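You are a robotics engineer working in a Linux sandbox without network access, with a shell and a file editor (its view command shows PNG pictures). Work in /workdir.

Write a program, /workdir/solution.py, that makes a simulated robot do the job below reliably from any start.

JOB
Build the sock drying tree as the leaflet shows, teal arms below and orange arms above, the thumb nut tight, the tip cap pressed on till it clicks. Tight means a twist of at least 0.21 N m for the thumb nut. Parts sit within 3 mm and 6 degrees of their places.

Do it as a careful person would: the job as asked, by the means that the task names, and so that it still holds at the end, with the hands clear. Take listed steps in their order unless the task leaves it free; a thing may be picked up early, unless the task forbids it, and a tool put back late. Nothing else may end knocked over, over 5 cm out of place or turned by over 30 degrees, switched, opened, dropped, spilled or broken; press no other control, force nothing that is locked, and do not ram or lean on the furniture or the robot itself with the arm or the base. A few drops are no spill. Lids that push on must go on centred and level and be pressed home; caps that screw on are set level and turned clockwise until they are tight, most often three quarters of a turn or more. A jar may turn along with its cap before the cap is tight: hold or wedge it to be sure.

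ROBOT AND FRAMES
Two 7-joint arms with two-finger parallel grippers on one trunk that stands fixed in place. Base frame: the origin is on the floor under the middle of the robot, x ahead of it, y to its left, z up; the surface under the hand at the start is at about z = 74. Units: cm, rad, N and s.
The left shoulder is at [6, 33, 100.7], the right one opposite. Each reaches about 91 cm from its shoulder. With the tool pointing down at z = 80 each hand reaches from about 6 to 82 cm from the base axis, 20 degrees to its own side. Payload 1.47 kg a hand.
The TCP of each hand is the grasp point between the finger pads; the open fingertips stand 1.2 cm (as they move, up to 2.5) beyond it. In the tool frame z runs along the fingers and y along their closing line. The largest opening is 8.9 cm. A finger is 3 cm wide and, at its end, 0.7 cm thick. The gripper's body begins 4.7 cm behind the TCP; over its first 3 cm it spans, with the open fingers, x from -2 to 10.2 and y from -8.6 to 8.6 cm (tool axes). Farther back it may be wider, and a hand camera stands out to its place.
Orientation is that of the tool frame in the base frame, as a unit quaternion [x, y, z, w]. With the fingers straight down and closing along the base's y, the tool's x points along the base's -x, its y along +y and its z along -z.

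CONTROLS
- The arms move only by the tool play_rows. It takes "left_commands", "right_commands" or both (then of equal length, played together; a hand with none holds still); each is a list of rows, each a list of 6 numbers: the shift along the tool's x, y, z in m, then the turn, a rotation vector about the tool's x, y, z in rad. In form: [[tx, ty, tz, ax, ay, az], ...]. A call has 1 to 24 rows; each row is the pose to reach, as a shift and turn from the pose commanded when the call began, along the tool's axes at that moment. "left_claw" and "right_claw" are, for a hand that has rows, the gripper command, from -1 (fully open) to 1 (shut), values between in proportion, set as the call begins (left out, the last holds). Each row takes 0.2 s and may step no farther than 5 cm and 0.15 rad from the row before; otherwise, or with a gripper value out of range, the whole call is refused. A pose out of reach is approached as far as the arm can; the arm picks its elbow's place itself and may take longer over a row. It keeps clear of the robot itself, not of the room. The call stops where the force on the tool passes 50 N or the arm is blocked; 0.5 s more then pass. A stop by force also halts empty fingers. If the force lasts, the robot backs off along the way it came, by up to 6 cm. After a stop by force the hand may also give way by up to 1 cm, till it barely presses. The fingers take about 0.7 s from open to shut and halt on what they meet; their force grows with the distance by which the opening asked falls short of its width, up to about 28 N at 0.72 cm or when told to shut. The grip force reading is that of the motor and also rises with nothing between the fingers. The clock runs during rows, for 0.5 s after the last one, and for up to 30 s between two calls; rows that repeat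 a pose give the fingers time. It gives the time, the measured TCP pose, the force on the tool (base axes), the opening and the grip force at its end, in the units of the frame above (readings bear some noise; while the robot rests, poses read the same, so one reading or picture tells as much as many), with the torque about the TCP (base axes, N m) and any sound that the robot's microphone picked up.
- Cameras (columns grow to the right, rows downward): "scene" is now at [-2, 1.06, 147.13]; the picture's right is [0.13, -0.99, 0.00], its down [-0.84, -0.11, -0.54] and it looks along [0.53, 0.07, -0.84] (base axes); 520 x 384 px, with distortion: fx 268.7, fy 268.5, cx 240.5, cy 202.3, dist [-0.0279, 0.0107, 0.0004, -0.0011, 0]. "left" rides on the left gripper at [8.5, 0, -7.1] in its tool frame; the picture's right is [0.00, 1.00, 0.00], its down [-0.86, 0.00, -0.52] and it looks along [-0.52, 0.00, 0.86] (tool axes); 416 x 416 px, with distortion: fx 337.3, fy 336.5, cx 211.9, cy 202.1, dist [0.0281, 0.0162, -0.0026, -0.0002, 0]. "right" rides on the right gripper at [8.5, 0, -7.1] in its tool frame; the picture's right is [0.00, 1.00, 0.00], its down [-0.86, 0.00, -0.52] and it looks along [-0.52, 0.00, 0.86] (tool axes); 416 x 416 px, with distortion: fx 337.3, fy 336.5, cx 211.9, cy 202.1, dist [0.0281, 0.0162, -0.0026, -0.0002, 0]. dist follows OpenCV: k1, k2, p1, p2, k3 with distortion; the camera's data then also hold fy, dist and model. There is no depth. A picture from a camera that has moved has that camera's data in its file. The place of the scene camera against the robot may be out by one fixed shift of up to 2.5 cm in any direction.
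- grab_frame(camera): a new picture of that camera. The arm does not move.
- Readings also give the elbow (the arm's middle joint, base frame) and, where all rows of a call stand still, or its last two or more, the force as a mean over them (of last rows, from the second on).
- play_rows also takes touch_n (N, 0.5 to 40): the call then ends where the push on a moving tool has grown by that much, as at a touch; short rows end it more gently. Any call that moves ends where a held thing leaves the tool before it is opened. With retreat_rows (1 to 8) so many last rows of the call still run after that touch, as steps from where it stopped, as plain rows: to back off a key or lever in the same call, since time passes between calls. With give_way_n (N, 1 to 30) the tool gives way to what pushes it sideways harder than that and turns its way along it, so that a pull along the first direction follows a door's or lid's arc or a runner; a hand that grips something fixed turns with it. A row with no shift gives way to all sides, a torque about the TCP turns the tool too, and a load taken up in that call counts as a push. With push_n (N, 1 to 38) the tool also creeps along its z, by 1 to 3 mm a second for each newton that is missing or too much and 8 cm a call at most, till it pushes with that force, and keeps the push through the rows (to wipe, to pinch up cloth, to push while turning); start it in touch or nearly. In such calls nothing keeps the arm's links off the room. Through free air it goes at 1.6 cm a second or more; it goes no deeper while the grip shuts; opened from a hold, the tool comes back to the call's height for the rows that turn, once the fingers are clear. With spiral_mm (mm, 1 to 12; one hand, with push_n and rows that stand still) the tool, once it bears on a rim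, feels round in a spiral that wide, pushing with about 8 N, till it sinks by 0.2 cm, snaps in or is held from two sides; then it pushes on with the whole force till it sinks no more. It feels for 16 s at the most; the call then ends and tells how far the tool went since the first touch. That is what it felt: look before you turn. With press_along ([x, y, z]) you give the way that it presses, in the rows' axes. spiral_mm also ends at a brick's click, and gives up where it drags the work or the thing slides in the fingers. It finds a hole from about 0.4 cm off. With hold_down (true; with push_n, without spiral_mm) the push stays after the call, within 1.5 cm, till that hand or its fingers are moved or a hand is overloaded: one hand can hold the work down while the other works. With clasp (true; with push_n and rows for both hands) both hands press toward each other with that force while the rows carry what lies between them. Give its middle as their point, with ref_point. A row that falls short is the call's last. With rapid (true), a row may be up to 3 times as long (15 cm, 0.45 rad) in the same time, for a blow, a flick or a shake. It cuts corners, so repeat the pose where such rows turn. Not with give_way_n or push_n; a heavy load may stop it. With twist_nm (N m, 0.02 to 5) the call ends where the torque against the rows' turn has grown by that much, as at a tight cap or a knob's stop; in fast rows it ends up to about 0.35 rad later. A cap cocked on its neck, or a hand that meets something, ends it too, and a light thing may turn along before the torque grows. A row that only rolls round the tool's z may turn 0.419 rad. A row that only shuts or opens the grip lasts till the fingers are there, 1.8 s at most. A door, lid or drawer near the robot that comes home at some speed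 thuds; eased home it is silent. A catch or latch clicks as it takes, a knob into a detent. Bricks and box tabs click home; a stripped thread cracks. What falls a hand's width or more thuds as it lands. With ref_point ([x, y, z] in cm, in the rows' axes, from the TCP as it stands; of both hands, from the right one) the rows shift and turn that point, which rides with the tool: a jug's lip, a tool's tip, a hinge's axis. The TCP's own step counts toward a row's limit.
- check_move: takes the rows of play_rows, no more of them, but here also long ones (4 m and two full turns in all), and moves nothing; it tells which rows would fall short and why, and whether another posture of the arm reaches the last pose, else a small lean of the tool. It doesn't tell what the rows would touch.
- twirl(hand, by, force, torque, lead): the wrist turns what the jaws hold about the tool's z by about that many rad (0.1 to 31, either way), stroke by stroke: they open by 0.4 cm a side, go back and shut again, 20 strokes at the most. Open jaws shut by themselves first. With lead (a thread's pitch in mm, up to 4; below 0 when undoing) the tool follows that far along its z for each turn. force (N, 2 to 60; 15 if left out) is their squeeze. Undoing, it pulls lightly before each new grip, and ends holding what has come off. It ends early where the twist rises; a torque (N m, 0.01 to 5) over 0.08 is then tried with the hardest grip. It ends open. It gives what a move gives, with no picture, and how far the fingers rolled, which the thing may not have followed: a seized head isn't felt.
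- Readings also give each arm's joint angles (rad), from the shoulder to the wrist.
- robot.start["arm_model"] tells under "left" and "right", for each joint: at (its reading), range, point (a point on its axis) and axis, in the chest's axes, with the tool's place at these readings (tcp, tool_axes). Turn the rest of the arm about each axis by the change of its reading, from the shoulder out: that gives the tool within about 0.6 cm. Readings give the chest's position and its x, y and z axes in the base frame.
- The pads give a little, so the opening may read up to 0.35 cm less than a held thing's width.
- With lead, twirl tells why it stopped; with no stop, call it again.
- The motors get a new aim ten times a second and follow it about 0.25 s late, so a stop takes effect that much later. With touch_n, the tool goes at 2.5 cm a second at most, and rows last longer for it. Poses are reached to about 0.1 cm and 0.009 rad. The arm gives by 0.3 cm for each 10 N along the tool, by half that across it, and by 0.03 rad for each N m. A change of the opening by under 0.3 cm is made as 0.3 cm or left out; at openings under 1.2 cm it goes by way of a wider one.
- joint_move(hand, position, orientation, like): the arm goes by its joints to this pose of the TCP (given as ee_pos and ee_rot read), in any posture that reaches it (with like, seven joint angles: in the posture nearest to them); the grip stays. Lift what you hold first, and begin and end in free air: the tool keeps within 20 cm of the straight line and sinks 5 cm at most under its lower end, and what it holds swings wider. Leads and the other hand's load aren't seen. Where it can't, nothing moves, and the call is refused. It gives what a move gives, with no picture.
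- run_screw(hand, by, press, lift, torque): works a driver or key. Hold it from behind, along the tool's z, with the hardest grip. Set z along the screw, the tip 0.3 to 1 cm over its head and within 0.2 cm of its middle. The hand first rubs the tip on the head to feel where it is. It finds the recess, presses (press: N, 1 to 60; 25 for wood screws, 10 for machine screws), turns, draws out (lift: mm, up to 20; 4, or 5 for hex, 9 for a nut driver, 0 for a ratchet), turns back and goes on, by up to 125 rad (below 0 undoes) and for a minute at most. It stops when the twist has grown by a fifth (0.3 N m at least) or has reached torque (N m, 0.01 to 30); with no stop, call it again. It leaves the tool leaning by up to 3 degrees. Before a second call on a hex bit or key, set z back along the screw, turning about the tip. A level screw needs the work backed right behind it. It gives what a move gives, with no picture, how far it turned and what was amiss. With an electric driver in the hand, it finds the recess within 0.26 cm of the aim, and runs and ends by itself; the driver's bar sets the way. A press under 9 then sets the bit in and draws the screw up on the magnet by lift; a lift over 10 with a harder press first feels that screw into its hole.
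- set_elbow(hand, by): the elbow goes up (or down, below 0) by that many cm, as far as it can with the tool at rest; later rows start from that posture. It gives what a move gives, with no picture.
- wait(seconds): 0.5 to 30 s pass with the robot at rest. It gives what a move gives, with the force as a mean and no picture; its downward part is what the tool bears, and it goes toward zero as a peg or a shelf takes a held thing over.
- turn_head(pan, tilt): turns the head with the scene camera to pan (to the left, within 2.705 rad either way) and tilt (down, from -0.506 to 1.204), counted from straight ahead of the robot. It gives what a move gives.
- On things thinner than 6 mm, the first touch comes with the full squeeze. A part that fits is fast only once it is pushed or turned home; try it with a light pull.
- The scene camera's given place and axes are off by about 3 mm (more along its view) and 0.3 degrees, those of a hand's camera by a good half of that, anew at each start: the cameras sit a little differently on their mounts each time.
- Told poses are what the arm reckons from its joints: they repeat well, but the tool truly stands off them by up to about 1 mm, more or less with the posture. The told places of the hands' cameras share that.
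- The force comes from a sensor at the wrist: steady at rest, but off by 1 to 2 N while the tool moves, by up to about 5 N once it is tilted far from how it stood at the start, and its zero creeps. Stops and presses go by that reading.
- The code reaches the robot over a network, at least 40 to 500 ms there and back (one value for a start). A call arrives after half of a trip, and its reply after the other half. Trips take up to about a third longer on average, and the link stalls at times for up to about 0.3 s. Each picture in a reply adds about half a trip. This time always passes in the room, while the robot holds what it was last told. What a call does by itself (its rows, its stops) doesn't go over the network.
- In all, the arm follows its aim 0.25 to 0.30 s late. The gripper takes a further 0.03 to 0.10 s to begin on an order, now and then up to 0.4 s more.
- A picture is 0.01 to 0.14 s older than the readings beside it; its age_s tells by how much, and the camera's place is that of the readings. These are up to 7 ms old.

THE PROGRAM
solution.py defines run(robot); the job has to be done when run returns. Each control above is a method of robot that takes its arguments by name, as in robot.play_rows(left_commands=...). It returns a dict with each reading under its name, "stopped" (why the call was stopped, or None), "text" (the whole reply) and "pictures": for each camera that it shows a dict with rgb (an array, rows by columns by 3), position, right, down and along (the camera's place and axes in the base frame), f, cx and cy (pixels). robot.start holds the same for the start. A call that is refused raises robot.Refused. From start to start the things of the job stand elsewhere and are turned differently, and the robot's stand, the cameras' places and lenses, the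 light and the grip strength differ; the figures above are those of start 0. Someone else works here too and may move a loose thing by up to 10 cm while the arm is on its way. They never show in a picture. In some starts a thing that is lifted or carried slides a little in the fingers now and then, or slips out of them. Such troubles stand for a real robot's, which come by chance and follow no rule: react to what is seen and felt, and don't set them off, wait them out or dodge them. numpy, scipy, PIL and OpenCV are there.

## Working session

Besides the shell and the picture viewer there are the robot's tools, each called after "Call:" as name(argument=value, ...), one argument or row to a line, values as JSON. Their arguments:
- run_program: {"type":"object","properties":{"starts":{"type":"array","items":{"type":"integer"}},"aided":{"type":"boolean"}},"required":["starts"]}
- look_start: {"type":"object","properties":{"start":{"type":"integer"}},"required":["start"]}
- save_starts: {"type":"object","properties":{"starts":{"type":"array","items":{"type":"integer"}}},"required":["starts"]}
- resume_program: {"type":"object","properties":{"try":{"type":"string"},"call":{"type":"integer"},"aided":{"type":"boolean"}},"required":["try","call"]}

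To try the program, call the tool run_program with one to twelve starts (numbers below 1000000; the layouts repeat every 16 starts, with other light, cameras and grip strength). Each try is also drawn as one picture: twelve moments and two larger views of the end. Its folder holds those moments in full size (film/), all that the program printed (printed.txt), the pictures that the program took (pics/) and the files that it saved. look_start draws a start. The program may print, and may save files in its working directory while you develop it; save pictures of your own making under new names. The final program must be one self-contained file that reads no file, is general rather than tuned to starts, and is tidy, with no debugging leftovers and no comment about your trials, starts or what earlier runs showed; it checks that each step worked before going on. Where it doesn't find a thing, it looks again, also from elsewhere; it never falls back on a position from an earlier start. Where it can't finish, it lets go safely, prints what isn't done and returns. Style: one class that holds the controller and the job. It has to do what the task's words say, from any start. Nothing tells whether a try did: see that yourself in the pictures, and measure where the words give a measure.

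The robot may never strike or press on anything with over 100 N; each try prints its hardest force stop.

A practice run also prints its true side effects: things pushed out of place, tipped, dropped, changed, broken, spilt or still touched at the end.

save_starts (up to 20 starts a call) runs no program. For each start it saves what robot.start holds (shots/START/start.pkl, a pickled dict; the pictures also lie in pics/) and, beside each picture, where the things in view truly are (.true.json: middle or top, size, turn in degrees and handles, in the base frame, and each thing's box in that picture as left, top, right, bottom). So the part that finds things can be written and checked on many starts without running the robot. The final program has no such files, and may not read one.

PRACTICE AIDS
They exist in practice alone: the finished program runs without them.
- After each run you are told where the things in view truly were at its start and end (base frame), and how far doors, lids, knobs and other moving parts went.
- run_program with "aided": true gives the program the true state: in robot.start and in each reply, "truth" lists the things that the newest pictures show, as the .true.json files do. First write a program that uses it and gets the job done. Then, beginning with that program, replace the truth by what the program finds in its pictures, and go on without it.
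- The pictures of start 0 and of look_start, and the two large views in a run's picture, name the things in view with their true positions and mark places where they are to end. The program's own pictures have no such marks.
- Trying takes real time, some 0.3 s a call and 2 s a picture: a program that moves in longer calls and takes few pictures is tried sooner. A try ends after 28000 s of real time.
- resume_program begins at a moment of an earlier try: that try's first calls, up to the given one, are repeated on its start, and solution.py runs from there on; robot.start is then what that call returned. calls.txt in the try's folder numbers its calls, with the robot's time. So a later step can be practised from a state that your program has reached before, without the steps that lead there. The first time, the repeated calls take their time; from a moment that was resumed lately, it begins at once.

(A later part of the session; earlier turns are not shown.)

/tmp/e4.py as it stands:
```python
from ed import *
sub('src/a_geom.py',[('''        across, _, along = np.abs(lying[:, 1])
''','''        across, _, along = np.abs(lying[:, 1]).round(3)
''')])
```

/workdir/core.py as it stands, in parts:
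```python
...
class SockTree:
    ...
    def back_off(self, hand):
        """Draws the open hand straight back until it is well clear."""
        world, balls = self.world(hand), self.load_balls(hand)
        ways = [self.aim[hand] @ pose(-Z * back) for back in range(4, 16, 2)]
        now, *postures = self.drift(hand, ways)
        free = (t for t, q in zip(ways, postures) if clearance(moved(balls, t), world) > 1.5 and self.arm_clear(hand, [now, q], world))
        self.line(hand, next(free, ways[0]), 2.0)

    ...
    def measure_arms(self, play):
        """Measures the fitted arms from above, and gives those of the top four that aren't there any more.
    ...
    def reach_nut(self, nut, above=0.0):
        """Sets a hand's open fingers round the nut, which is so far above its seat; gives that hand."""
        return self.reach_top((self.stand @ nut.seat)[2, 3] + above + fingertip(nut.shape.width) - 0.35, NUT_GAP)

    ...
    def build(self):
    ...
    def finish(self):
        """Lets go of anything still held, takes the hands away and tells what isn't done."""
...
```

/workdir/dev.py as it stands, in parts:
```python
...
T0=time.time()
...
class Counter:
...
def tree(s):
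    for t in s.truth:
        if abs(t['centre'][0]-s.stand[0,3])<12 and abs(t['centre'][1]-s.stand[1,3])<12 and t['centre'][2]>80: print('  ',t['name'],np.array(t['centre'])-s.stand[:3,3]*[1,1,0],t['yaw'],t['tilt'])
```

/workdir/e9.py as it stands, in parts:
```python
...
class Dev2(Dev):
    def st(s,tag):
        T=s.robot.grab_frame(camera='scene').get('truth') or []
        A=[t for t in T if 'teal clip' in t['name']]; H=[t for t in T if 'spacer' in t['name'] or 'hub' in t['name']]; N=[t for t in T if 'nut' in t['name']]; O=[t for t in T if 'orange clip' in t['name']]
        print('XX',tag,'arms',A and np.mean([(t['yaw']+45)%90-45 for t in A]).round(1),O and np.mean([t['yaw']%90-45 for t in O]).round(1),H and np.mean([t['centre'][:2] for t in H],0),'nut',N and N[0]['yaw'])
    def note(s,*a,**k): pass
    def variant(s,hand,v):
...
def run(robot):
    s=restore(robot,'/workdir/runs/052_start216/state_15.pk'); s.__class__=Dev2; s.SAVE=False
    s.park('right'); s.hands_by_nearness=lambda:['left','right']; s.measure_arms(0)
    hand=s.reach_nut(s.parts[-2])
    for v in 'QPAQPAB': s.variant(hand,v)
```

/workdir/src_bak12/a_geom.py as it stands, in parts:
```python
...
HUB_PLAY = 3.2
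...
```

```bash
cd /workdir && cat e9.py && echo ------- && cat e8.py && echo ------ && cat e4.py && echo ----- && cat mk.py
```

```text
import traceback,sys,io
class Dev2(Dev):
    def st(s,tag):
        T=s.robot.grab_frame(camera='scene').get('truth') or []
        A=[t for t in T if 'teal clip' in t['name']]; H=[t for t in T if 'spacer' in t['name'] or 'hub' in t['name']]; N=[t for t in T if 'nut' in t['name']]; O=[t for t in T if 'orange clip' in t['name']]
        print('XX',tag,'arms',A and np.mean([(t['yaw']+45)%90-45 for t in A]).round(1),O and np.mean([t['yaw']%90-45 for t in O]).round(1),H and np.mean([t['centre'][:2] for t in H],0),'nut',N and N[0]['yaw'])
    def note(s,*a,**k): pass
    def variant(s,hand,v):
        F=lambda: (s.force(hand)@s.aim[hand][:3,:3]).round(1)
        level=s.tool(hand)[2,3]
        def grip():
            s.set_gap(hand,0)
            if v in 'BQ': s.play(hand,[s.aim[hand]]*6,give_way_n=1)
            if v in 'PQ': s.shift(hand,-Z*0.22)
        def free():
            s.set_gap(hand,NUT_GAP); s.shift(hand,Z*(level-s.tool(hand)[2,3]))
        s.roll(hand,s.wrist_room(hand)[0]+2.6); grip(); s.send(hand,[[0,0,0,0,0,-0.06*k] for k in range(1,15)]); free()
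        s.st(v+' before')
        s.roll(hand,s.wrist_room(hand)[0]+1); grip(); f1=F()
        s.send(hand,[[0,0,0,0,0,0.08*k] for k in range(1,22)],twist_nm=TIGHT); f2=F(); free()
        zero, twists = s.twist(hand), [0.0]; grip(); fz=[F()[2]]
        while len(twists) < 16 and max(twists) < TIGHT + 0.045:
            s.roll(hand, 0.025 if twists[-1] > TIGHT - 0.09 else 0.04)
            twists.append(s.twist(hand) - zero); fz.append(F()[2])
        print('  ',f1,f2,np.array(twists),np.array(fz)); free(); s.st(v+' after')
def run(robot):
    s=restore(robot,'/workdir/runs/052_start216/state_15.pk'); s.__class__=Dev2; s.SAVE=False
    s.park('right'); s.hands_by_nearness=lambda:['left','right']; s.measure_arms(0)
    hand=s.reach_nut(s.parts[-2])
    for v in 'QPAQPAB': s.variant(hand,v)
-------
import traceback,sys,io
class Dev2(Dev):
    def st(s,tag):
        T=s.robot.grab_frame(camera='scene').get('truth') or []
        A=[t for t in T if 'teal clip' in t['name']]; H=[t for t in T if 'spacer' in t['name'] or 'hub' in t['name']]; N=[t for t in T if 'nut' in t['name']]
        print('XX',tag,'arms',A and np.mean([(t['yaw']+45)%90-45 for t in A]).round(1),H and np.mean([t['centre'][:2] for t in H],0),'nut',N and N[0]['yaw'])
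    def variant(s,nut,v):
        hand=s.reach_nut(nut); F=lambda: (s.force(hand)@s.aim[hand][:3,:3]).round(1)
        s.roll(hand,s.wrist_room(hand)[0]+2.6); s.set_gap(hand,0); s.send(hand,[[0,0,0,0,0,-0.06*k] for k in range(1,15)]); s.set_gap(hand,NUT_GAP)
        s.st(v+' before')
        s.roll(hand,s.wrist_room(hand)[0]+s.random.uniform(0.5,2.5)); f0=F(); s.set_gap(hand,0); f1=F(); f2=None
        if v in 'BC': s.play(hand,[s.aim[hand]]*6,give_way_n=1); f2=F()
        q=s.joints(hand)[6]
        try: s.send(hand,[[0,0,0,0,0,0.08*k] for k in range(1,22)],twist_nm=TIGHT,**({'give_way_n':2} if v=='C' else {}))
        except s.robot.Refused as e: print('refused',e)
        print('XX  F',f0,f1,f2,F(),'turn %.2f'%abs(s.joints(hand)[6]-q),bool(s.reply['stopped']),'%.2f'%s.twist(hand))
        s.set_gap(hand,NUT_GAP); s.try_twist(hand); s.set_gap(hand,NUT_GAP); s.st(v+' after')
        s.back_off(hand)
def run(robot):
    log=open('log.txt','w',buffering=1); out=sys.stdout; sys.stdout=log
    s=Dev2(Counter(robot)); err=''
    try: s.build()
    except Exception: err=traceback.format_exc(); print(err)
    try:
        s.measure_arms(HUB_PLAY); tree(s)
        for v in 'ABCABC': s.variant(s.parts[-2],v)
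    except Exception: print(traceback.format_exc())
    sys.stdout=out; s.finish(); print(err[-300:],f'real {time.time()-T0:.0f} cpu {time.process_time():.0f} twist {s.twist_borne:.2f}')
------
import traceback,sys,io
def run(robot):
    log=open('log.txt','w',buffering=1); out=sys.stdout; sys.stdout=log
    s=Dev(Counter(robot)); err=''
    try: s.build()
    except Exception: err=traceback.format_exc(); print(err)
    try:
        s.follow_stand('left' if s.aim['left'][1,3]<40 else 'right'); tree(s)
    except Exception: print(traceback.format_exc())
    sys.stdout=out; s.finish(); print(err[-300:],f'real {time.time()-T0:.0f} cpu {time.process_time():.0f} twist {s.twist_borne:.2f}')
-----
import sys,glob,ast,re
src=''.join(open(f).read() for f in sorted(glob.glob('/workdir/src/[a-y]_*.py')))
open('/workdir/core.py','w').write(src)
if len(sys.argv)>1:
    out=src+'\n'+open('/workdir/dev.py').read()+'\n'+open(sys.argv[1]).read()
else:
    src=src[:src.index('\n    def note(self')]
    out=''.join(l for l in src.splitlines(True) if not l.strip().startswith('self.note('))+open('/workdir/src/z_run.py').read()
    assert 'note' not in out
    tree=ast.parse(out)
    words=re.findall(r'\w+',out)
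    for n in ast.walk(tree):
        if isinstance(n,ast.FunctionDef):
            if words.count(n.name)<2 and n.name not in('__init__','run'): print('unused function',n.name)
            loads={x.id for x in ast.walk(n) if isinstance(x,ast.Name) and isinstance(x.ctx,ast.Load)}
            for v in ({x.id for x in ast.walk(n) if isinstance(x,ast.Name) and isinstance(x.ctx,ast.Store)}|{a.arg for a in n.args.args})-loads-{'_','self'}: print('unused',v,'in',n.name)
    for n in tree.body:
        if isinstance(n,ast.Assign):
            for x in ast.walk(n.targets[0]):
                if isinstance(x,ast.Name) and words.count(x.id)<2: print('unused const',x.id)
    print(len(out.splitlines()),'lines, longest',max(map(len,out.splitlines())))
open('/workdir/solution.py','w').write(out)
compile(out,'solution.py','exec')
```

```bash
cd /workdir && cat src/f_build.py
```

```text
    # ----------------------------------------------------------------- fitting

    def line_up(self, hand, part):
        """Holds the part over its way in, by what the cameras show; tells whether it does."""
        for measured in (False, True):
            over = pose(Z * 2) @ self.entry(part, self.stand @ part.seat)
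            if not self.travel(hand, over @ inverse(part.grip)) or not self.holds(hand):
                return False
            side = self.side_view(hand) if part.shape.kind == "arm" else None
            if self.track_stand([self.check_grip(hand, side)]) or measured:
                break
            self.follow_stand(hand)
        seat = self.stand @ part.seat
        if not self.holds(hand) or self.held_way(hand, [seat]) is None or not part.grip_known and len(part.misses) < 4:
            return False
        needed = min(self.descent(part, seat), LEAD_IN)
        return self.trim(hand, self.entry(part, seat) @ inverse(part.grip)) and self.arm_depth(hand, needed) == needed

    def sink(self, hand, caught, depth, pace):
        """Lowers the hand by depth, feeling for the hole if it stops about where the part should catch; tells whether it got down."""
        start, level, enough = self.aim[hand], self.tool(hand)[2, 3], max(caught, depth - 0.5)

        def sunk():
            return level - self.tool(hand)[2, 3]

        self.line(hand, pose(-Z * min(depth, caught + 0.2)) @ start, pace, touch_n=3)
        self.note("touch", caught=caught, depth=depth, first=sunk())
        if sunk() < 0.35:
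            return False
        for attempt in range(3):
            if attempt:
                self.play(hand, [self.aim[hand]] * 2, push_n=2.5, spiral_mm=4, press_along=(-self.aim[hand][2, :3]).tolist())
                self.note("spiral", got=self.tool(hand)[:3, 3] - start[:3, 3], why=self.reply["stopped"])
            if self.holds(hand) and sunk() > caught:
                self.shift(hand, -Z * (depth - sunk()), 0.25, touch_n=6)
                self.note("sink", got=self.tool(hand)[:3, 3] - start[:3, 3], force=self.force(hand))
            if not self.holds(hand) or sunk() > min(enough, caught + 0.6):
                break
        return self.holds(hand) and sunk() > enough

    def slide_in(self, hand, part, seat):
        """Lowers a part over the pole, or an arm's peg into its socket, as far as the hand can go."""
        travel = self.descent(part, seat)
        if part.shape.kind == "arm":
            return self.sink(hand, 1.0, travel, 0.15)
        if part.shape.kind == "nut":
            return self.sink(hand, 1.6, travel, 0.15)
        if part.shape.kind == "cap":
            return self.sink(hand, 1.2, travel - 0.15, 0.15)
        depth = self.arm_depth(hand, self.lowest(self.aim[hand], hand_balls(self.gap(hand) + 0.5), self.world(hand), travel))
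        return self.sink(hand, min(depth - 0.25, LEAD_IN - 0.5), depth, 0.25)

    def confirm(self, hand, part):
        """Looks for the part at its seat, or higher up on the pole; tells whether it sits where it should."""
        self.set_gap(hand, WIDEST)
        views = [self.look(hand)]
        for heading in (90, 20, None):
            views[-1].load = placed(part.shape.solids, part.pose)
            if not self.track_stand(views[-1:]) and len(views) == 2:
                self.follow_stand(hand)
            views[-1].load, seat = [], self.stand @ part.seat
            if part.shape.kind == "arm":
                guesses = [seat @ spin(Z, a) @ spin(Y, b) for a in (0, -3, 3, -6, 6) for b in (3, 0, 7, 12, -6)]
                spread = [0.08, 0.08, 0.1, 1, 3, 3]
            else:
                guesses = [pose(Z * up) @ seat for up in np.arange(0, self.entry(part, seat)[2, 3] - seat[2, 3], 0.3)]
                spread = [0.06, 0.06, 0.3, 2, 2, 3]
            result = best_fit(views, part.shape, guesses, spread, self.screens(part))
            filled, _, _ = coverage(views, [evidence(view, part.shape.colour, []) for view in views], part.shape, result.pose)
            least = 0.5 if len(views) > 1 else 0.65
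            seen = result.count > 20 and result.outline_match > least and filled > least
            self.note("confirm", step=step_between(seat, result.pose), match=result.match, count=result.count, filled=filled, outline=result.outline_match)
            if seen and sits_at(result.pose, seat):
                part.pose = result.pose
                return True
            view = heading and self.view_of(hand, self.middle(part), 22, SIDE[hand] * heading, 45)
            views += [view] if view else []
        part.pose = result.pose if seen else None
        return False

    def install(self, hand, part, seat):
        """Brings the held part to its seat and lets go; tells whether it sits there."""
        part.seat = inverse(self.stand) @ seat
        tried = []
        for _ in range(4):
            ready, seat = self.line_up(hand, part), self.stand @ part.seat
            if ready and self.slide_in(hand, part, seat):
                self.let_go(hand, seat)
                if part.shape.kind == "nut":
                    self.run_down(part, THREAD_LENGTH)
                return self.confirm(hand, part)
            if not self.holds(hand):
                return False
            if ready:
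                self.shift(hand, Z * (self.entry(part, seat)[2, 3] - (self.aim[hand] @ part.grip)[2, 3]), 0.5)
                continue
            tried.append(seat)
            seat = self.held_way(hand, [t for t in self.seats(part) if all(apart(t, other)[1] > 20 for other in tried)])
            if seat is None:
                break
            part.seat = inverse(self.stand) @ seat
        if self.holds(hand):
            self.put_down(hand)
        return False

    def hands_by_nearness(self):
        return sorted(SIDE, key=lambda hand: np.linalg.norm(self.aim[hand][:3, 3] - self.stand[:3, 3]))

    def arms(self):
        """The fitted arms, the lower ones first."""
        return [part for part in self.fitted() if part.shape.kind == "arm"]

    def seat_of(self, arm, lead):
        """The arm's seat; that of an upper arm is turned anticlockwise by lead degrees."""
        return self.stand @ spin(Z, lead * (arm.shape.colour == "orange")) @ arm.seat

    def sideways(self, lead=0.0):
        """How far the middle of each fitted arm lies to the left of its seat."""
        return np.array([apply(inverse(self.seat_of(arm, lead)), self.middle(arm))[1] for arm in self.arms()])

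    def measure_arms(self, play):
        """Measures the fitted arms from above, and gives those of the top four that aren't there any more.

        Once there are upper arms, the foot is taken to have turned by as much as the lower ones have, less play degrees.
        """
        hand, arms, before, gone = self.hands_by_nearness()[0], self.arms(), self.sideways(), []
        self.park(OTHER[hand])
        self.set_gap(hand, WIDEST)
        target = np.array([*self.stand[:2, 3], arms[-1].pose[2, 3]])
        views = [self.view_of(hand, target, 34, SIDE[hand] * heading, 18) for heading in (20, 110)]
        views = [view for view in views if view is not None]
        if not views or not self.track_stand(views):
            self.follow_stand(hand)
        for arm in arms[::-1] if views else []:
            guesses = [arm.pose @ spin(Z, a) for a in (0, -3, 3, -6, 6, -9, 9, -12)]
            result = best_fit(views, arm.shape, guesses, [0.1, 0.1, 0.1, 1, 3, 3], self.screens(arm))
            filled, seen, _ = coverage(views, [evidence(view, arm.shape.colour, []) for view in views], arm.shape, result.pose)
            self.note("arm", match=result.match, filled=filled, step=step_between(self.stand @ arm.seat, result.pose))
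            if result.match > 0.5:
                arm.pose = result.pose
            elif seen > 2 and filled < 0.5 and arm.name == arms[-1].name:
                gone.append(arm)
        if len(arms) > 4:
            radius = np.linalg.norm(self.middle(arms[0])[:2] - self.stand[:2, 3])
            turned = math.degrees(np.median((self.sideways() - before)[:4]) / radius)
            self.stand = self.stand @ spin(Z, turned - np.clip(turned, -play, play))
            self.note("foot", turned=turned, heading=heading_of(self.stand), sides=self.sideways())
        return gone

    def straighten(self, lead, play):
        """Nips the arms until they point straight out, the upper ones lead degrees anticlockwise of that; gives those that are gone."""
        gone = self.measure_arms(play)
        for _ in range(6):
            errors = self.sideways(lead)
            self.note("sides", errors=errors)
            if gone or abs(errors[-4:].mean()) < 0.09 and np.abs(errors).max() < 0.18:
                break
            arm = self.arms()[np.abs(errors).argmax()]
            self.nip(arm, self.seat_of(arm, lead), np.abs(errors).max())
            gone = self.measure_arms(HUB_PLAY)
        return gone

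    def nip(self, arm, seat, error):
        """Turns a fitted arm, which lies so far to one side, into line with its seat by shutting the fingers on it."""
        arm.pose = seat @ spin(Y, math.degrees(step_between(seat, arm.pose)[4]))
        plan = self.plan(arm, [seat])
        if plan is not None:
            plan.gap += 2 * error
            self.park(OTHER[plan.hand])
            self.set_gap(plan.hand, plan.gap)
            tool = arm.pose @ plan.grasp.tool
            if self.travel(plan.hand, tool @ pose(-Z * 5)) and self.close_on(plan.hand, tool, plan):
                self.set_gap(plan.hand, plan.gap)
                self.back_off(plan.hand)
            else:
                arm.misses.append((plan.hand, tool))
            self.set_gap(plan.hand, WIDEST)

    def reach_top(self, level, gap):
        """Takes a hand, pointing straight down with this opening, to this height on the pole's axis; gives that hand."""
        options = [pose([*self.stand[:2, 3], level], turn(Z, heading) @ DOWN) for heading in range(0, 360, 30)]
        for hand in self.hands_by_nearness():
            self.park(OTHER[hand])
            self.set_gap(hand, gap)
            postures = [self.easy_posture(hand, pose(Z * 3) @ t) for t in options]
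            for _, k in sorted((strain(q), k) for k, q in enumerate(postures) if q is not None):
                if self.travel(hand, pose(Z * 3) @ options[k]) and self.trim(hand, options[k]):
                    return hand
        raise RuntimeError("the top of the pole is out of reach")

    def wrist_room(self, hand):
        """How far the wrist may roll anticlockwise and clockwise."""
        joints = self.joints(hand)
        tool, _, axes = self.forward(hand, joints)
        angle = joints[6] * np.sign(axes[6] @ tool[:3, 2])
        return -2.6 - angle, 2.6 - angle

    def twist(self, hand):
        return self.reply[hand + "_wrist_torque"][2]

    def reach_nut(self, nut, above=0.0):
        """Sets a hand's open fingers round the nut, which is so far above its seat; gives that hand."""
        return self.reach_top((self.stand @ nut.seat)[2, 3] + above + fingertip(nut.shape.width) - 0.35, NUT_GAP)

    def run_down(self, nut, above):
        """Turns the nut, which sits on its thread so far above its seat, down until it is snug. That lifts the drooping arms level."""
        hand = self.reach_nut(nut, above)
        end, stops = self.aim[hand][2, 3] - above, 0
        for _ in range(14):
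            self.roll(hand, self.wrist_room(hand)[0])
            self.set_gap(hand, 0)
            left = max(0, self.aim[hand][2, 3] - end)
            self.roll(hand, self.wrist_room(hand)[1], min(THREAD_PITCH, left), twist_nm=0.1)
            stops = stops + 1 if self.reply["stopped"] else 0
            self.note("stroke", left=left, twist=self.twist(hand), force=self.force(hand), why=self.reply["stopped"])
            self.set_gap(hand, NUT_GAP)
            if left < 0.13 * stops:
                break
        for arm in self.arms():
            arm.pose = pose(arm.pose[:3, 3], turn(Z, heading_of(arm.pose)))
        self.back_off(hand)

    def turn_tight(self, nut):
        """Turns the snug nut slowly until it bears more than the twist asked for."""
        hand = self.reach_nut(nut)
        for attempt in range(8):
            self.roll(hand, self.wrist_room(hand)[0] + 1 + 0.25 * attempt)
            self.set_gap(hand, 0)
            self.send(hand, [[0, 0, 0, 0, 0, 0.08 * k] for k in range(1, 22)], twist_nm=TIGHT)
            self.note("turned", force=self.force(hand), why=self.reply["stopped"])
            self.set_gap(hand, NUT_GAP)
            self.twist_borne = self.try_twist(hand)
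            self.set_gap(hand, NUT_GAP)
            if self.twist_borne > TIGHT + 0.035:
                break
        self.back_off(hand)

    def slacken(self, nut):
        hand = self.reach_nut(nut)
        self.roll(hand, self.wrist_room(hand)[0] + 2.6)
        self.set_gap(hand, 0)
        self.send(hand, [[0, 0, 0, 0, 0, -0.11 * k] for k in range(1, 22)])
        self.twist_borne = 0.0
        self.set_gap(hand, NUT_GAP)
        self.back_off(hand)

    def tighten(self, nut):
        """Tightens the snug nut. It takes the upper arms along, so they are set straight first and measured afterwards."""
        self.straighten(LATE_DRAG, play=0)
        self.turn_tight(nut)
        self.measure_arms(play=0)

    def true_up(self, nut, limit):
        """Undoes the nut and tightens it anew if an arm was last measured farther out of line than the limit."""
        for _ in range(2):
            if np.abs(self.sideways()).max() > limit:
                self.note("true up", sides=self.sideways())
                self.slacken(nut)
                self.straighten(EARLY_DRAG + LATE_DRAG, play=0)
                self.run_down(nut, 0)
                self.tighten(nut)

    def try_twist(self, hand):
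        """Grips and turns little by little; gives the most twist that the nut bore."""
        zero, twists = self.twist(hand), [0.0]
        self.set_gap(hand, 0)
        while len(twists) < 16 and max(twists) < TIGHT + 0.045:
            self.roll(hand, 0.025 if twists[-1] > TIGHT - 0.09 else 0.04)
            twists.append(self.twist(hand) - zero)
        self.note("twists", twists=twists, zero=zero, force=self.force(hand))
        return max(twists)

    def press_home(self, cap):
        """Presses the cap, which sits on the stud, with shut fingertips until it clicks; tells whether it is still there."""
        hand = self.reach_top((self.stand @ cap.seat)[2, 3] + cap.shape.height / 2 + fingertip(0) + 0.9, 0)
        self.shift(hand, -Z * 1.5, 0.15, touch_n=3)
        for force in (12, 20, 28, 38, 38):
            if self.clicks == 0:
                self.play(hand, [self.aim[hand]] * 8, push_n=force, give_way_n=2)
                self.note("push", force=self.force(hand), at=self.tool(hand)[:3, 3], clicks=self.clicks)
        self.play(hand, [self.aim[hand]] * 8, push_n=1, give_way_n=2)
        self.shift(hand, Z * 4, 1.0)
        return self.confirm(hand, cap)

    # --------------------------------------------------------------------- job

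    def choose(self, name):
        """The loose part of this name to take next: first one that is caught in the tree, then one on its side, which needs the most room there."""
        def known():
            return [part for part in self.loose() if part.name == name and part.pose is not None]

        if self.missing() or not known():
            self.look_again()
        return min(known(), default=None, key=lambda part: (self.middle(part)[2] < BOARD_TOP + 9, len(part.misses) // 2, abs(part.pose[2, 2]) > 0.7,
                                                           np.linalg.norm(self.middle(part) - self.stand[:3, 3])))

    def make_room(self, part):
        """Moves aside a loose part that lies next to this one."""
        middle = self.middle(part)
        others = [other for other in self.loose() if other is not part and other.pose is not None]
        for other in sorted(others, key=lambda other: np.linalg.norm(self.middle(other) - middle))[:2]:
            views = other.pose is not None and np.linalg.norm(self.middle(other) - middle) < 12 and self.inspect(other)
            if views and self.set_aside(other, views):
                return

    def clear_shadow(self):
        """Moves the parts that would lie under the arms out to where a hand can get at them."""
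        spans = (0, 14.5), (45, 10.5), (90, 14.5), (135, 10.5)
        arms = stack([placed([block([-reach, -0.5, -5], [reach, 0.5, 10])], self.stand @ spin(Z, a))[0] for a, reach in spans])
        for part in self.loose():
            if part.name != "teal arm" and part.pose is not None and clearance(np.array([[*self.middle(part), 2.0]]), arms) < 4:
                views = self.inspect(part)
                if views:
                    self.set_aside(part, views)

    def in_place(self, part):
        """Tells whether a part that counts as loose sits at a seat after all. A nut on its thread is turned down first."""
        if part.seat is None:
            return False
        seat = self.stand @ part.seat
        above = part.pose[2, 3] - seat[2, 3]
        if part.shape.kind == "nut" and self.on_pole(part.pose) and above < THREAD_LENGTH + 0.3:
            self.run_down(part, max(0, above))
            return self.confirm(self.hands_by_nearness()[0], part)
        return any(sits_at(part.pose, t) for t in self.seats(part) if apart(t, seat)[0] < 1)

    def add(self, name):
        """Puts a part of this name in its place in the tree."""
        for _ in range(14):
            part = self.choose(name)
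            views = part and self.inspect(part)
            if views and (self.in_place(part) or (plan := self.fetch(part, views)) and self.install(plan.hand, part, plan.seat)):
                part.fitted = True
                return part
        raise RuntimeError(f"the {name} could not be fitted")

    def add_cap(self, nut):
        """Sets the cap on, makes sure that no arm was pushed aside in fetching it, and presses it home."""
        cap = self.parts[-1]
        for _ in range(3):
            if not cap.fitted:
                self.clicks = 0
                self.add(cap.name)
                self.measure_arms(HUB_PLAY)
                self.true_up(nut, 0.28)
            cap.fitted = self.press_home(cap)
            if cap.fitted and self.clicks:
                return

    def add_arms(self, colour):
        """Fills the four sockets of a hub with the arms of its colour."""
        for _ in range(4):
            while sum(arm.shape.colour == colour for arm in self.arms()) < 4:
                self.add(colour + " arm")
            gone = self.straighten(EARLY_DRAG + LATE_DRAG, HUB_PLAY)
            if not gone:
                return
            for arm in gone:
                arm.fitted, arm.pose = False, None
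        raise RuntimeError(f"the {colour} arms do not stay in their hub")

    def build(self):
        self.survey()
        self.add("long spacer")
        self.add("teal hub")
        self.clear_shadow()
        self.add_arms("teal")
        self.add("lock disc")
        self.add("short spacer")
        self.add("orange hub")
        self.add_arms("orange")
        self.add("lock disc")
        nut = self.add("thumb nut")
        self.tighten(nut)
        self.true_up(nut, 0.24)
        self.add_cap(nut)

    def finish(self):
        """Lets go of anything still held, takes the hands away and tells what isn't done."""
        for hand in SIDE:
            if self.holds(hand):
                self.put_down(hand)
        for hand in SIDE:
            self.park(hand)
        undone = STEPS[len(self.fitted()):]
        if self.twist_borne < TIGHT:
            undone.append("tightening the thumb nut")
        if "tip cap" not in undone and not self.clicks:
            undone.append("clicking the tip cap home")
        print("Not done: " + ", ".join(undone) if undone else "The tree is built.")

    def note(self, tag, **values):
        pass
```

```bash
cd /workdir && cat src/d_setup.py && cat dev.py
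```

```text
    def viewpoints(self, hand, target, distance, heading, slant, strict=False, flaw=lambda eye: 0):
        """Tool poses for seeing the target from about this heading or its opposite or, unless strict, from any other.

        Those come first where the hand has room and the camera's place has the least flaw.
        """
        world, load = self.world(hand), self.load_balls(hand)
        swings = [0, 25, -25, 180, 155, -155, 50, -50, 130, -130] + ([] if strict else [90, -90])
        tools = [self.viewpoint(hand, target, distance * nearer, heading + swing, slant) for swing in swings for nearer in (1, 0.85, 1.25)]
        return sorted(tools, key=lambda tool: 3 * max(0, 2 - clearance(moved(load, tool), world)) + flaw((tool @ self.mount[hand])[:3, 3]))

    def view_of(self, hand, target, *wishes):
        """A picture of the target from the first of its viewpoints that the hand gets to, or None."""
        for tool in self.viewpoints(hand, target, *wishes):
            if self.travel(hand, tool):
                return self.look(hand)
        return None

    def sightings(self):
        """Poses that the stand may have: the one known, then those at which the scene camera sees a foot as the head is turned."""
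        if self.stand is not None:
            yield self.stand
        for pan, tilt in ((0, 1.0), (0.3, 0.9), (-0.3, 0.9)):
            for hand in SIDE:
                self.park(hand)
            self.reply = self.robot.turn_head(pan=pan, tilt=tilt)
            foot = find_foot(self.look("scene"))
            if foot is not None:
                yield pose(foot)

    def circle_stand(self, hand):
        """Pictures of the stand from all round."""
        self.park(OTHER[hand])
        top = self.stand[:3, 3] + Z * (POLE_TOP - 1.5)
        sights = (0, 20, 24), (40, 45, 22), (90, 20, 17), (130, 5, 20), (180, 12, 17), (270, 20, 17)
        return [self.look(hand) for heading, slant, distance in sights
                if self.travel(hand, self.viewpoint(hand, top, distance, SIDE[hand] * heading, slant, 0))]

    def calibrate(self, hand):
        """Finds the stand, and measures both it and the camera's place on the hand; gives the views taken for that."""
        for sighting in self.sightings():
            self.stand, self.room = sighting, self.trunk + placed(WALLS, sighting)
            self.leaflet = placed([block([0, -40, 0], [10, 40, 32])], sighting @ pose([17, 0, -1.2], turn(Y, 30)))
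            views = self.circle_stand(hand)
            if len(views) >= 3:
                guesses = [sighting, *(pose(foot) for foot in map(find_foot, views[:3]) if foot is not None)]
                rough = max((fit(views, STAND, t, [1, 1, 0.005, 0.1, 0.1, 0.1], (24, 16, 10, 6)) for t in guesses), key=lambda r: r.match)
                result = fit(views, STAND, rough.pose, [0.3, 0.3, 0.07, 0.1, 0.1, 0.1], (8, 6, 4, 3, 2, 1.5, 1.5), mount_spread=(0.2, 0.23))
                if result.match > 0.6:
                    break
        else:
            raise RuntimeError("the foot of the tree was not found")
        self.mount_error[hand], self.stand = result.mount, pose(result.pose[:3, 3])
        for view in views:
            view.frame = view.told @ result.mount
        self.white[hand] = tray_white(views, self.stand)
        for view in views:
            sort_colours(view, self.white[hand])
        return views

    def scan(self, hand, spots):
        """Pictures from well above of these spots on the hand's side of the board."""
        self.park(OTHER[hand])
        self.set_gap(hand, WIDEST)
        views = [self.view_of(hand, apply(self.board, [x, y * SIDE[hand], z]), 37, heading * SIDE[hand], slant)
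                 for x, y, z, heading, slant in spots]
        return [view for view in views if view is not None]

    def survey(self):
        """Finds the stand, the leaflet and all parts."""
        for hand in SIDE:
            self.shift(hand, Z * max(1, 110 - self.aim[hand][2, 3]))
        views = []
        for hand in SIDE:
            views += self.calibrate(hand)
            self.board, self.ground = self.stand, placed(board_solids(), self.stand)
            views += self.scan(hand, OUTER_SPOTS)
        self.leaflet = placed(LEAFLET.solids, find_leaflet(views, self.board[:3, 3], placed(STAND.solids, self.stand)))
        self.locate_lost(views)

    def look_again(self):
        """Looks over the whole table and the tree, each time from other places, for the parts that are lost."""
        views = []
        for hand in SIDE:
            views += self.scan(hand, np.array(INNER_SPOTS + OUTER_SPOTS) + self.random.uniform(-1, 1, 5) * [2, 2, 0, 20, 6])
        if not self.track_stand(views):
            self.follow_stand("right")
        self.review(views)
        self.locate_lost(views)

    def loose(self):
        return [part for part in self.parts if not part.fitted and not any(part is other for other in self.held.values())]

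    def missing(self):
        """Tells whether a part has gone from its place since the table was last looked over."""
        return any(part.pose is None and part.seen for part in self.loose())

    def review(self, views):
        """Gives up the place of each loose part that the views should show there but don't."""
        for part in self.loose():
            if part.pose is not None:
                images = [evidence(view, part.shape.colour, self.screens(part) + self.ground[2:]) for view in views]
                filled, seen, _ = coverage(views, images, part.shape, part.pose)
                if seen > 2 and filled < 0.4:
                    self.note("review", name=part.name, filled=filled, seen=seen)
                    part.pose = None

    def locate_lost(self, views):
        """Searches for each part that has no place: on the table, then up in the tree."""
        order = ["hub", "arm", "disc", "cap", "nut", "spacer"]
        levels = [part.pose[2, 3] + 0.8 for part in self.fitted() if part.shape.kind == "hub"]
        for part in sorted(self.loose(), key=lambda part: order.index(part.shape.kind)):
            if part.pose is None:
                self.locate(part, views, self.board[:2, 3], (26, 55))
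            for level in levels + [self.stand[2, 3] + LEVELS[len(self.fitted())]] * (part.seat is not None):
                if part.pose is None:
                    self.locate(part, views, self.stand[:2, 3], 16, level)
            part.seen = part.pose is not None

    def locate(self, part, views, middle, reach, floor=TABLE_TOP):
        """Searches the views for the part, around a place on the table; gives the fit, or None."""
        low, high = np.subtract(middle, reach), np.add(middle, reach)
        found = search(views, part.shape, low, high, floor, self.screens(part), stack(self.ground + self.things(part)))
        part.pose = None if found is None else settled(part.shape, found.pose)
        return found

    def fit_stand(self, views, guess, spread, reaches=(6, 4, 3, 2, 1.5)):
        screens = [solid for part in self.fitted() for solid in placed(part.shape.solids, guess @ inverse(self.stand) @ part.pose)]
        return fit(views, STAND, guess, spread, reaches, screens)

    def move_stand(self, t):
        """Takes the stand, with all that is on it, to be at this place and heading on the board."""
        t = pose([*t[:2, 3], self.stand[2, 3]], turn(Z, heading_of(t)))
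        for part in self.fitted():
            part.pose = t @ inverse(self.stand) @ part.pose
        self.stand = t

    def track_stand(self, views):
        """Follows a slight shift of the foot; tells whether the views agree with its place."""
        result = self.fit_stand(views, self.stand, [0.15, 0.15, 0.03, 0.01, 0.01, 0.01], (9, 6, 4, 3, 2, 1.5))
        self.note("stand", match=result.match, count=result.count, shift=result.pose[:3, 3] - self.stand[:3, 3])
        if result.count > 40 and result.match > 0.6:
            self.move_stand(result.pose)
        return result.count <= 40 or result.match > 0.6

    def follow_stand(self, hand):
        """Measures the stand anew after it has been moved. The views are aimed beside it, past what the hand may hold."""
        headings = SIDE[hand] * np.array([20, 120])
        views = [self.view_of(hand, self.stand[:3, 3] + turn(Z, a) @ [0, 6, 14], 34, a, 30) for a in headings]
        views = [view for view in views if view is not None]
        places = [self.stand[:3, 3], *(foot for foot in map(find_foot, views) if foot is not None)]
        rough = [self.fit_stand(views, pose(place, self.stand[:3, :3]), [1, 1, 0.05, 0.05, 0.05, 0.1], (24, 16, 10, 6, 3)) for place in places if views]
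        results = [self.fit_stand(views, start.pose @ spin(Z, a), [0.2, 0.2, 0.03, 0.02, 0.02, 3]) for start in rough for a in range(-36, 37, 12)]
        best = max(results, key=lambda result: result.match - 0.003 * apart(result.pose, self.stand)[1], default=None)
        self.note("follow", match=best and best.match, step=step_between(self.stand, best.pose if best else self.stand))
        if best is not None and best.match > 0.55:
            turned = apart(best.pose, self.stand)[1] > 6
            self.move_stand(best.pose if turned else pose(best.pose[:3, 3], self.stand[:3, :3]))
import pickle,time
np.set_printoptions(suppress=True,precision=2,linewidth=220)
T0=time.time()
class Dev(SockTree):
    n=0; truth=[]; SAVE=True
    def look(s,camera,tag=''):
        g=s.robot.grab_frame; box={}
        class R:
            def grab_frame(_,camera): box['r']=g(camera=camera); return box['r']
        rb=s.robot; s.robot=R()
        try: v=SockTree.look(s,camera)
        finally: s.robot=rb
        s.truth=box['r'].get('truth') or []
        if s.SAVE:
            p=dict(box['r']['pictures'][camera]); p.update(fitted=len(s.fitted()),held=s.held.get(camera) and (s.held[camera].name,s.held[camera].grip),stand=s.stand,truth=s.truth,hand=v.hand,white=s.white.get(camera),frame=v.frame,fingers=v.fingers,tool=getattr(v,'tool',None),t=s.reply['t'])
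            pickle.dump(p,open(f'{s.n:03d}_{camera}{tag}.pkl','wb'))
        v.n=s.n; s.n+=1
        return v
    def rep(s,h,tag):
        l=s.reply; print(tag,l['t'],l[h+'_ee_pos'],'F',l[h+'_contact_force'],'T',l[h+'_wrist_torque'],'gap',l[h+'_finger_gap'],l[h+'_finger_force'],(l['stopped'] or '')[:110],[x for x in l['text'].split('\n') if not x.startswith(('left_','right_','chest','head','t:','left joints','right joints','stopped'))])
    def note(s,tag,**k):
        def f(n,v):
            if n in('step','change','error'): v=np.array(v)*[1,1,1,57.3,57.3,57.3]
            if n=='text': return v[v.find('short:'):][:260]
            if isinstance(v,str): return v[20:90] if len(v)>30 else v
            if isinstance(v,(tuple,list,np.ndarray)): return '['+' '.join(f'{float(x):.2f}'.rstrip('0').rstrip('.') for x in v)+']'
            return f'{v:.2f}' if isinstance(v,float) else str(v)
        print(f' {time.time()-T0:.0f}/{time.process_time():.0f}',tag,' '.join(f'{n}={f(n,v)}' for n,v in k.items()))
    def send(s,hand,steps,gap=None,**o):
        Q=s.drift(hand,[s.aim[hand]@step_pose(x) for x in steps])[1:]
        ok=SockTree.send(s,hand,steps,gap,**o)
        if ok and len(Q)==len(steps):
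            e=np.linalg.norm(s.arm_balls(hand,Q[-1])-s.arm_balls(hand,s.joints(hand)),axis=1)
            if e[2:].max()>1.5: print('   DRIFT',hand,s.robot.k,len(steps),e[0].round(1),e[2:].max().round(1),e[7:].max().round(1),Q[-1],s.joints(hand))
        if not ok and not {'touch_n','push_n','twist_nm'}&set(o): print('   PLAY failed',hand,s.robot.k,(s.reply['stopped'] or 'short')[:150],s.tool(hand)[:3,3],'gap',s.gap(hand))
        for x in s.reply['text'].split('\n'):
            if x.startswith('heard'): print('  ',x,s.robot.k)
        return ok
    def travel(s,hand,goal):
        t=time.process_time(); ok=SockTree.travel(s,hand,goal)
        if time.process_time()-t>3: print('   slow travel',ok,round(time.process_time()-t),goal[:3,3])
        return ok
    def add(s,name):
        p=SockTree.add(s,name); show(s,p); print(f'== {len(s.fitted())} t={s.reply["t"]} calls={s.robot.k}')
        try: save(s,str(len(s.fitted())))
        except Exception as e: print(e)
        return p
    def tr(s,name):
        for t in s.truth:
            if name in t['name']: print('   truth',t['name'],t['centre'],t['yaw'],t['tilt'])
class Counter:
    def __init__(s,r): s.r=r; s.k=0; s.start=r.start; s.Refused=r.Refused
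    def __getattr__(s,name):
        f=getattr(s.r,name)
        def g(**kw):
            s.k+=1; r=f(**kw)
            for x in r.get('text','').split('\n'):
                if any(w in x for w in('leant','ramm','struck','bump','blocked')) and name!='check_move': print('  LEAN',s.k,name,x[:140],r.get('left_ee_pos'),r.get('right_ee_pos'))
            return r
        return g
def save(s,tag):
    d={k:v for k,v in s.__dict__.items() if k!='robot'}; d['reply']={k:v for k,v in s.reply.items() if k!='pictures'}
    pickle.dump((s.robot.k,d),open(f'state_{tag}.pk','wb'))
def restore(robot,f):
    s=Dev.__new__(Dev); k,d=pickle.load(open(f,'rb')); s.__dict__.update(d); s.robot=Counter(robot); s.robot.k=k
    for p in s.parts: p.shape=SHAPES[p.name]
    return s
def dstep(a,b): return step_between(a,b)*[1,1,1,57.3,57.3,57.3]
def show(s,p):
    sh=p.shape; c=apply(p.pose,[sh.length/2-.31,0,-.94]) if sh.kind=='arm' else p.pose[:3,3]
    T=[t for t in s.truth if all(w in t['name'] for w in p.name.split())]
    t=min(T,key=lambda t:np.linalg.norm(c-t['centre'])) if T else None
    print('   ',p.name,c,'yaw %.1f tilt %.1f'%(math.degrees(math.atan2(p.pose[1,0],p.pose[0,0])),math.degrees(math.acos(min(1,abs(p.pose[2,2]))))),'| truth',t and (t['centre'],t['yaw'],t['tilt']))
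def tree(s):
    for t in s.truth:
        if abs(t['centre'][0]-s.stand[0,3])<12 and abs(t['centre'][1]-s.stand[1,3])<12 and t['centre'][2]>80: print('  ',t['name'],np.array(t['centre'])-s.stand[:3,3]*[1,1,0],t['yaw'],t['tilt'])
```

```bash
cd /workdir && python3 - <<'E'
s=open('e9.py').read()
s=s[:s.index('def run(robot):')].replace("    def note(s,*a,**k): pass\n","")
s+='''def run(robot):
    log=open('log.txt','w',buffering=1); out=sys.stdout; sys.stdout=log
    s=Dev2(Counter(robot)); err=''
    try: s.build()
    except Exception: err=traceback.format_exc(); print(err)
    try:
        s.measure_arms(HUB_PLAY); tree(s); s.st('built')
        hand=s.reach_nut(s.parts[-2])
        for v in 'QPAQPAB': s.variant(hand,v)
        s.back_off(hand)
    except Exception: print(traceback.format_exc())
    sys.stdout=out; s.finish(); print(err[-300:],f'real {time.time()-T0:.0f} cpu {time.process_time():.0f} twist {s.twist_borne:.2f}')
'''
open('e9.py','w').write(s)
E
python3 mk.py e9.py; grep -n "NUT_GAP\|^TIGHT\|LATE_DRAG =\|EARLY_DRAG\b" src/a_geom.py | head
```

```text
294:TIGHT = 0.21
295:NUT_GAP = 4.2
297:EARLY_DRAG, LATE_DRAG = 1.2, 0.5
```

Call:
run_program(
  starts=[216,125,119,198],
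  aided=true,
)

```text
start 216: the program ran to its end; ended at 2212 s after 1090 calls; force stops 0; side effects: none; picture: runs/053_start216/film.png
truly, at the start (base frame, cm): long spacer middle [56.0, 19.1, 77.7], turned 140.0 degrees; teal hub middle [49.3, 36.7, 76.0], turned -90.0 degrees; teal clip arm middle [55.8, 30.2, 75.7], turned -102.0 degrees; teal clip arm middle [31.8, 28.3, 77.5], turned 90.0 degrees; teal clip arm middle [37.5, 47.1, 74.5], turned -169.0 degrees; teal clip arm middle [53.6, 45.0, 75.7], turned -162.0 degrees; lock disc middle [49.3, 27.7, 76.3], turned -90.0 degrees; short spacer middle [57.1, -6.4, 75.4], turned 97.0 degrees; orange hub middle [56.2, -33.4, 75.5], turned 119.0 degrees; orange clip arm middle [27.1, -21.4, 77.5], turned 89.0 degrees; orange clip arm middle [31.8, -20.3, 77.5], turned -90.0 degrees; orange clip arm middle [38.7, -33.3, 76.9], turned 157.0 degrees; orange clip arm middle [35.2, -21.8, 77.5], turned 77.0 degrees; lock disc middle [49.3, -21.3, 76.3], turned -90.0 degrees; thumb nut middle [30.3, 18.6, 75.9], turned -17.0 degrees; yellow tip cap middle [24.2, -11.8, 76.2], turned -123.0 degrees
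truly, at the end (base frame, cm): long spacer middle [39.7, 3.3, 81.9], turned -124.0 degrees; teal hub middle [39.7, 3.2, 86.5], turned 0.0 degrees; teal clip arm middle [47.8, 3.0, 86.4], turned -2.0 degrees; teal clip arm middle [40.0, 11.3, 86.4], turned 87.0 degrees; teal clip arm middle [39.4, -4.8, 86.4], turned -92.0 degrees; teal clip arm middle [31.6, 3.5, 86.4], turned 178.0 degrees; lock disc middle [39.8, 3.1, 96.6], turned -107.0 degrees; short spacer middle [39.7, 3.3, 91.3], turned 6.0 degrees; orange hub middle [39.7, 3.2, 94.6], turned 175.0 degrees; orange clip arm middle [35.7, 8.4, 94.5], turned 127.0 degrees; orange clip arm middle [34.6, -0.9, 94.5], turned -142.0 degrees; orange clip arm middle [44.8, 7.2, 94.5], turned 38.0 degrees; orange clip arm middle [43.8, -2.0, 94.5], turned -52.0 degrees; lock disc middle [39.8, 3.1, 88.5], turned 73.0 degrees; thumb nut middle [39.7, 3.2, 97.6], turned 93.0 degrees; yellow tip cap middle [39.7, 3.2, 99.7], turned -111.0 degrees
The tree is built.
 real 3428 cpu 261 twist 0.26

start 125: the program ran to its end; ended at 1958 s after 1013 calls; force stops 0; side effects: none; picture: runs/053_start125/film.png
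truly, at the start (base frame, cm): long spacer middle [57.6, 4.6, 75.4], turned 91.0 degrees; teal hub middle [51.2, 33.1, 75.7], turned 129.0 degrees; teal clip arm middle [27.3, 18.3, 77.5], turned 90.0 degrees; teal clip arm middle [31.8, 18.3, 77.5], turned 90.0 degrees; teal clip arm middle [38.0, 27.9, 77.3], turned 89.0 degrees; teal clip arm middle [40.8, 18.3, 77.5], turned 90.0 degrees; lock disc middle [49.3, 17.7, 76.3], turned -90.0 degrees; short spacer middle [57.8, -4.0, 75.4], turned -94.0 degrees; orange hub middle [56.8, -42.3, 75.4], turned 100.0 degrees; orange clip arm middle [45.4, -48.7, 75.7], turned -133.0 degrees; orange clip arm middle [27.0, -30.3, 77.5], turned -67.0 degrees; orange clip arm middle [31.5, -38.2, 76.9], turned -176.0 degrees; orange clip arm middle [40.3, -35.1, 77.5], turned 102.0 degrees; lock disc middle [49.3, -31.3, 76.3], turned -90.0 degrees; thumb nut middle [39.6, -19.2, 75.9], turned 65.0 degrees; yellow tip cap middle [44.7, -22.6, 76.2], turned -178.0 degrees
truly, at the end (base frame, cm): long spacer middle [39.8, -6.7, 81.9], turned -99.0 degrees; teal hub middle [39.9, -6.7, 86.5], turned 179.0 degrees; teal clip arm middle [31.8, -6.6, 86.4], turned 179.0 degrees; teal clip arm middle [40.0, 1.4, 86.4], turned 89.0 degrees; teal clip arm middle [39.8, -14.8, 86.4], turned -91.0 degrees; teal clip arm middle [48.0, -6.8, 86.5], turned -1.0 degrees; lock disc middle [39.9, -6.6, 88.5], turned 12.0 degrees; short spacer middle [40.0, -6.7, 91.3], turned 136.0 degrees; orange hub middle [39.9, -6.7, 94.6], turned 175.0 degrees; orange clip arm middle [45.0, -2.7, 94.6], turned 38.0 degrees; orange clip arm middle [44.0, -11.8, 94.5], turned -51.0 degrees; orange clip arm middle [35.7, -1.6, 94.5], turned 129.0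 degrees; orange clip arm middle [34.8, -10.9, 94.5], turned -140.0 degrees; lock disc middle [39.9, -6.8, 96.6], turned -126.0 degrees; thumb nut middle [39.9, -6.7, 97.6], turned 174.0 degrees; yellow tip cap middle [39.9, -6.7, 99.7], turned 150.0 degrees
The tree is built.
 real 3326 cpu 355 twist 0.26

start 119: the program ran to its end; ended at 1653 s after 985 calls; force stops 0; side effects: none; picture: runs/053_start119/film.png
truly, at the start (base frame, cm): long spacer middle [60.6, 29.0, 77.7], turned -81.0 degrees; teal hub middle [50.5, 49.5, 75.5], turned 93.0 degrees; teal clip arm middle [62.1, 44.0, 75.1], turned 48.0 degrees; teal clip arm middle [36.8, 33.3, 77.5], turned 90.0 degrees; teal clip arm middle [41.3, 33.3, 77.5], turned 90.0 degrees; teal clip arm middle [45.8, 33.3, 77.5], turned 90.0 degrees; lock disc middle [54.3, 32.7, 76.3], turned -90.0 degrees; short spacer middle [58.2, 5.3, 77.7], turned -159.0 degrees; orange hub middle [61.1, -32.6, 74.8], turned -77.0 degrees; orange clip arm middle [36.7, -17.3, 77.5], turned 70.0 degrees; orange clip arm middle [44.4, -28.8, 76.9], turned 74.0 degrees; orange clip arm middle [60.9, -13.4, 75.7], turned -101.0 degrees; orange clip arm middle [57.4, -25.8, 76.9], turned 180.0 degrees; lock disc middle [54.3, -16.3, 76.3], turned -90.0 degrees; thumb nut middle [28.0, 34.0, 75.5], turned 132.0 degrees; yellow tip cap middle [30.3, 8.9, 76.2], turned -51.0 degrees
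truly, at the end (base frame, cm): long spacer middle [44.7, 8.4, 81.9], turned 13.0 degrees; teal hub middle [44.8, 8.3, 86.5], turned 179.0 degrees; teal clip arm middle [36.7, 8.3, 86.4], turned 180.0 degrees; teal clip arm middle [44.7, 0.2, 86.4], turned -91.0 degrees; teal clip arm middle [44.7, 16.3, 86.5], turned 91.0 degrees; lock disc middle [44.8, 8.2, 96.6], turned -104.0 degrees; short spacer middle [44.7, 8.3, 91.3], turned 147.0 degrees; orange hub middle [44.7, 8.2, 94.6], turned 87.0 degrees; orange clip arm middle [49.8, 12.4, 94.5], turned 38.0 degrees; orange clip arm middle [40.2, 12.9, 94.5], turned 136.0 degrees; orange clip arm middle [40.1, 3.6, 94.5], turned -134.0 degrees; orange clip arm middle [48.9, 3.2, 94.5], turned -51.0 degrees; lock disc middle [44.8, 8.3, 88.5], turned -4.0 degrees; thumb nut middle [44.7, 8.3, 97.6], turned -23.0 degrees; yellow tip cap middle [44.7, 8.3, 99.7], turned -21.0 degrees
The tree is built.
 real 2547 cpu 230 twist 0.27

start 198: the program ran to its end; ended at 1984 s after 993 calls; force stops 0; side effects: none; picture: runs/053_start198/film.png
truly, at the start (base frame, cm): long spacer middle [53.4, 20.9, 78.9], turned 151.0 degrees; teal hub middle [49.6, 40.0, 76.0], turned -93.0 degrees; teal clip arm middle [26.7, 34.0, 77.6], turned -80.0 degrees; teal clip arm middle [37.7, 37.8, 76.9], turned -179.0 degrees; teal clip arm middle [36.3, 28.3, 77.5], turned 90.0 degrees; teal clip arm middle [40.8, 28.3, 77.5], turned 90.0 degrees; lock disc middle [49.3, 27.7, 76.3], turned -90.0 degrees; short spacer middle [58.2, 0.3, 75.4], turned 96.0 degrees; orange hub middle [54.8, -35.6, 75.7], turned -124.0 degrees; orange clip arm middle [27.3, -20.4, 77.5], turned -90.0 degrees; orange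 clip arm middle [31.8, -20.4, 77.5], turned -90.0 degrees; orange clip arm middle [27.6, -31.1, 76.9], turned -150.0 degrees; orange clip arm middle [44.6, -18.5, 76.9], turned -90.0 degrees; lock disc middle [49.3, -21.3, 76.3], turned -90.0 degrees; thumb nut middle [26.8, 8.4, 75.9], turned 153.0 degrees; yellow tip cap middle [21.5, 22.2, 75.0], turned -107.0 degrees
truly, at the end (base frame, cm): long spacer middle [39.9, 3.3, 81.9], turned -103.0 degrees; teal hub middle [39.8, 3.2, 86.5], turned -1.0 degrees; teal clip arm middle [31.8, 3.3, 86.4], turned 179.0 degrees; teal clip arm middle [39.8, -4.9, 86.4], turned -90.0 degrees; teal clip arm middle [39.9, 11.3, 86.4], turned 90.0 degrees; lock disc middle [39.9, 3.3, 88.5], turned 1.0 degrees; short spacer middle [39.9, 3.3, 91.3], turned -167.0 degrees; orange hub middle [39.9, 3.2, 94.6], turned -91.0 degrees; orange clip arm middle [44.6, 7.8, 94.5], turned 44.0 degrees; orange clip arm middle [44.5, -1.5, 94.5], turned -46.0 degrees; orange clip arm middle [35.3, 8.0, 94.5], turned 134.0 degrees; orange clip arm middle [35.2, -1.4, 94.5], turned -135.0 degrees; lock disc middle [39.9, 3.2, 96.6], turned -41.0 degrees; thumb nut middle [39.9, 3.3, 97.6], turned 10.0 degrees; yellow tip cap middle [39.9, 3.3, 99.7], turned 112.0 degrees
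The tree is built.
 real 2946 cpu 245 twist 0.27
```

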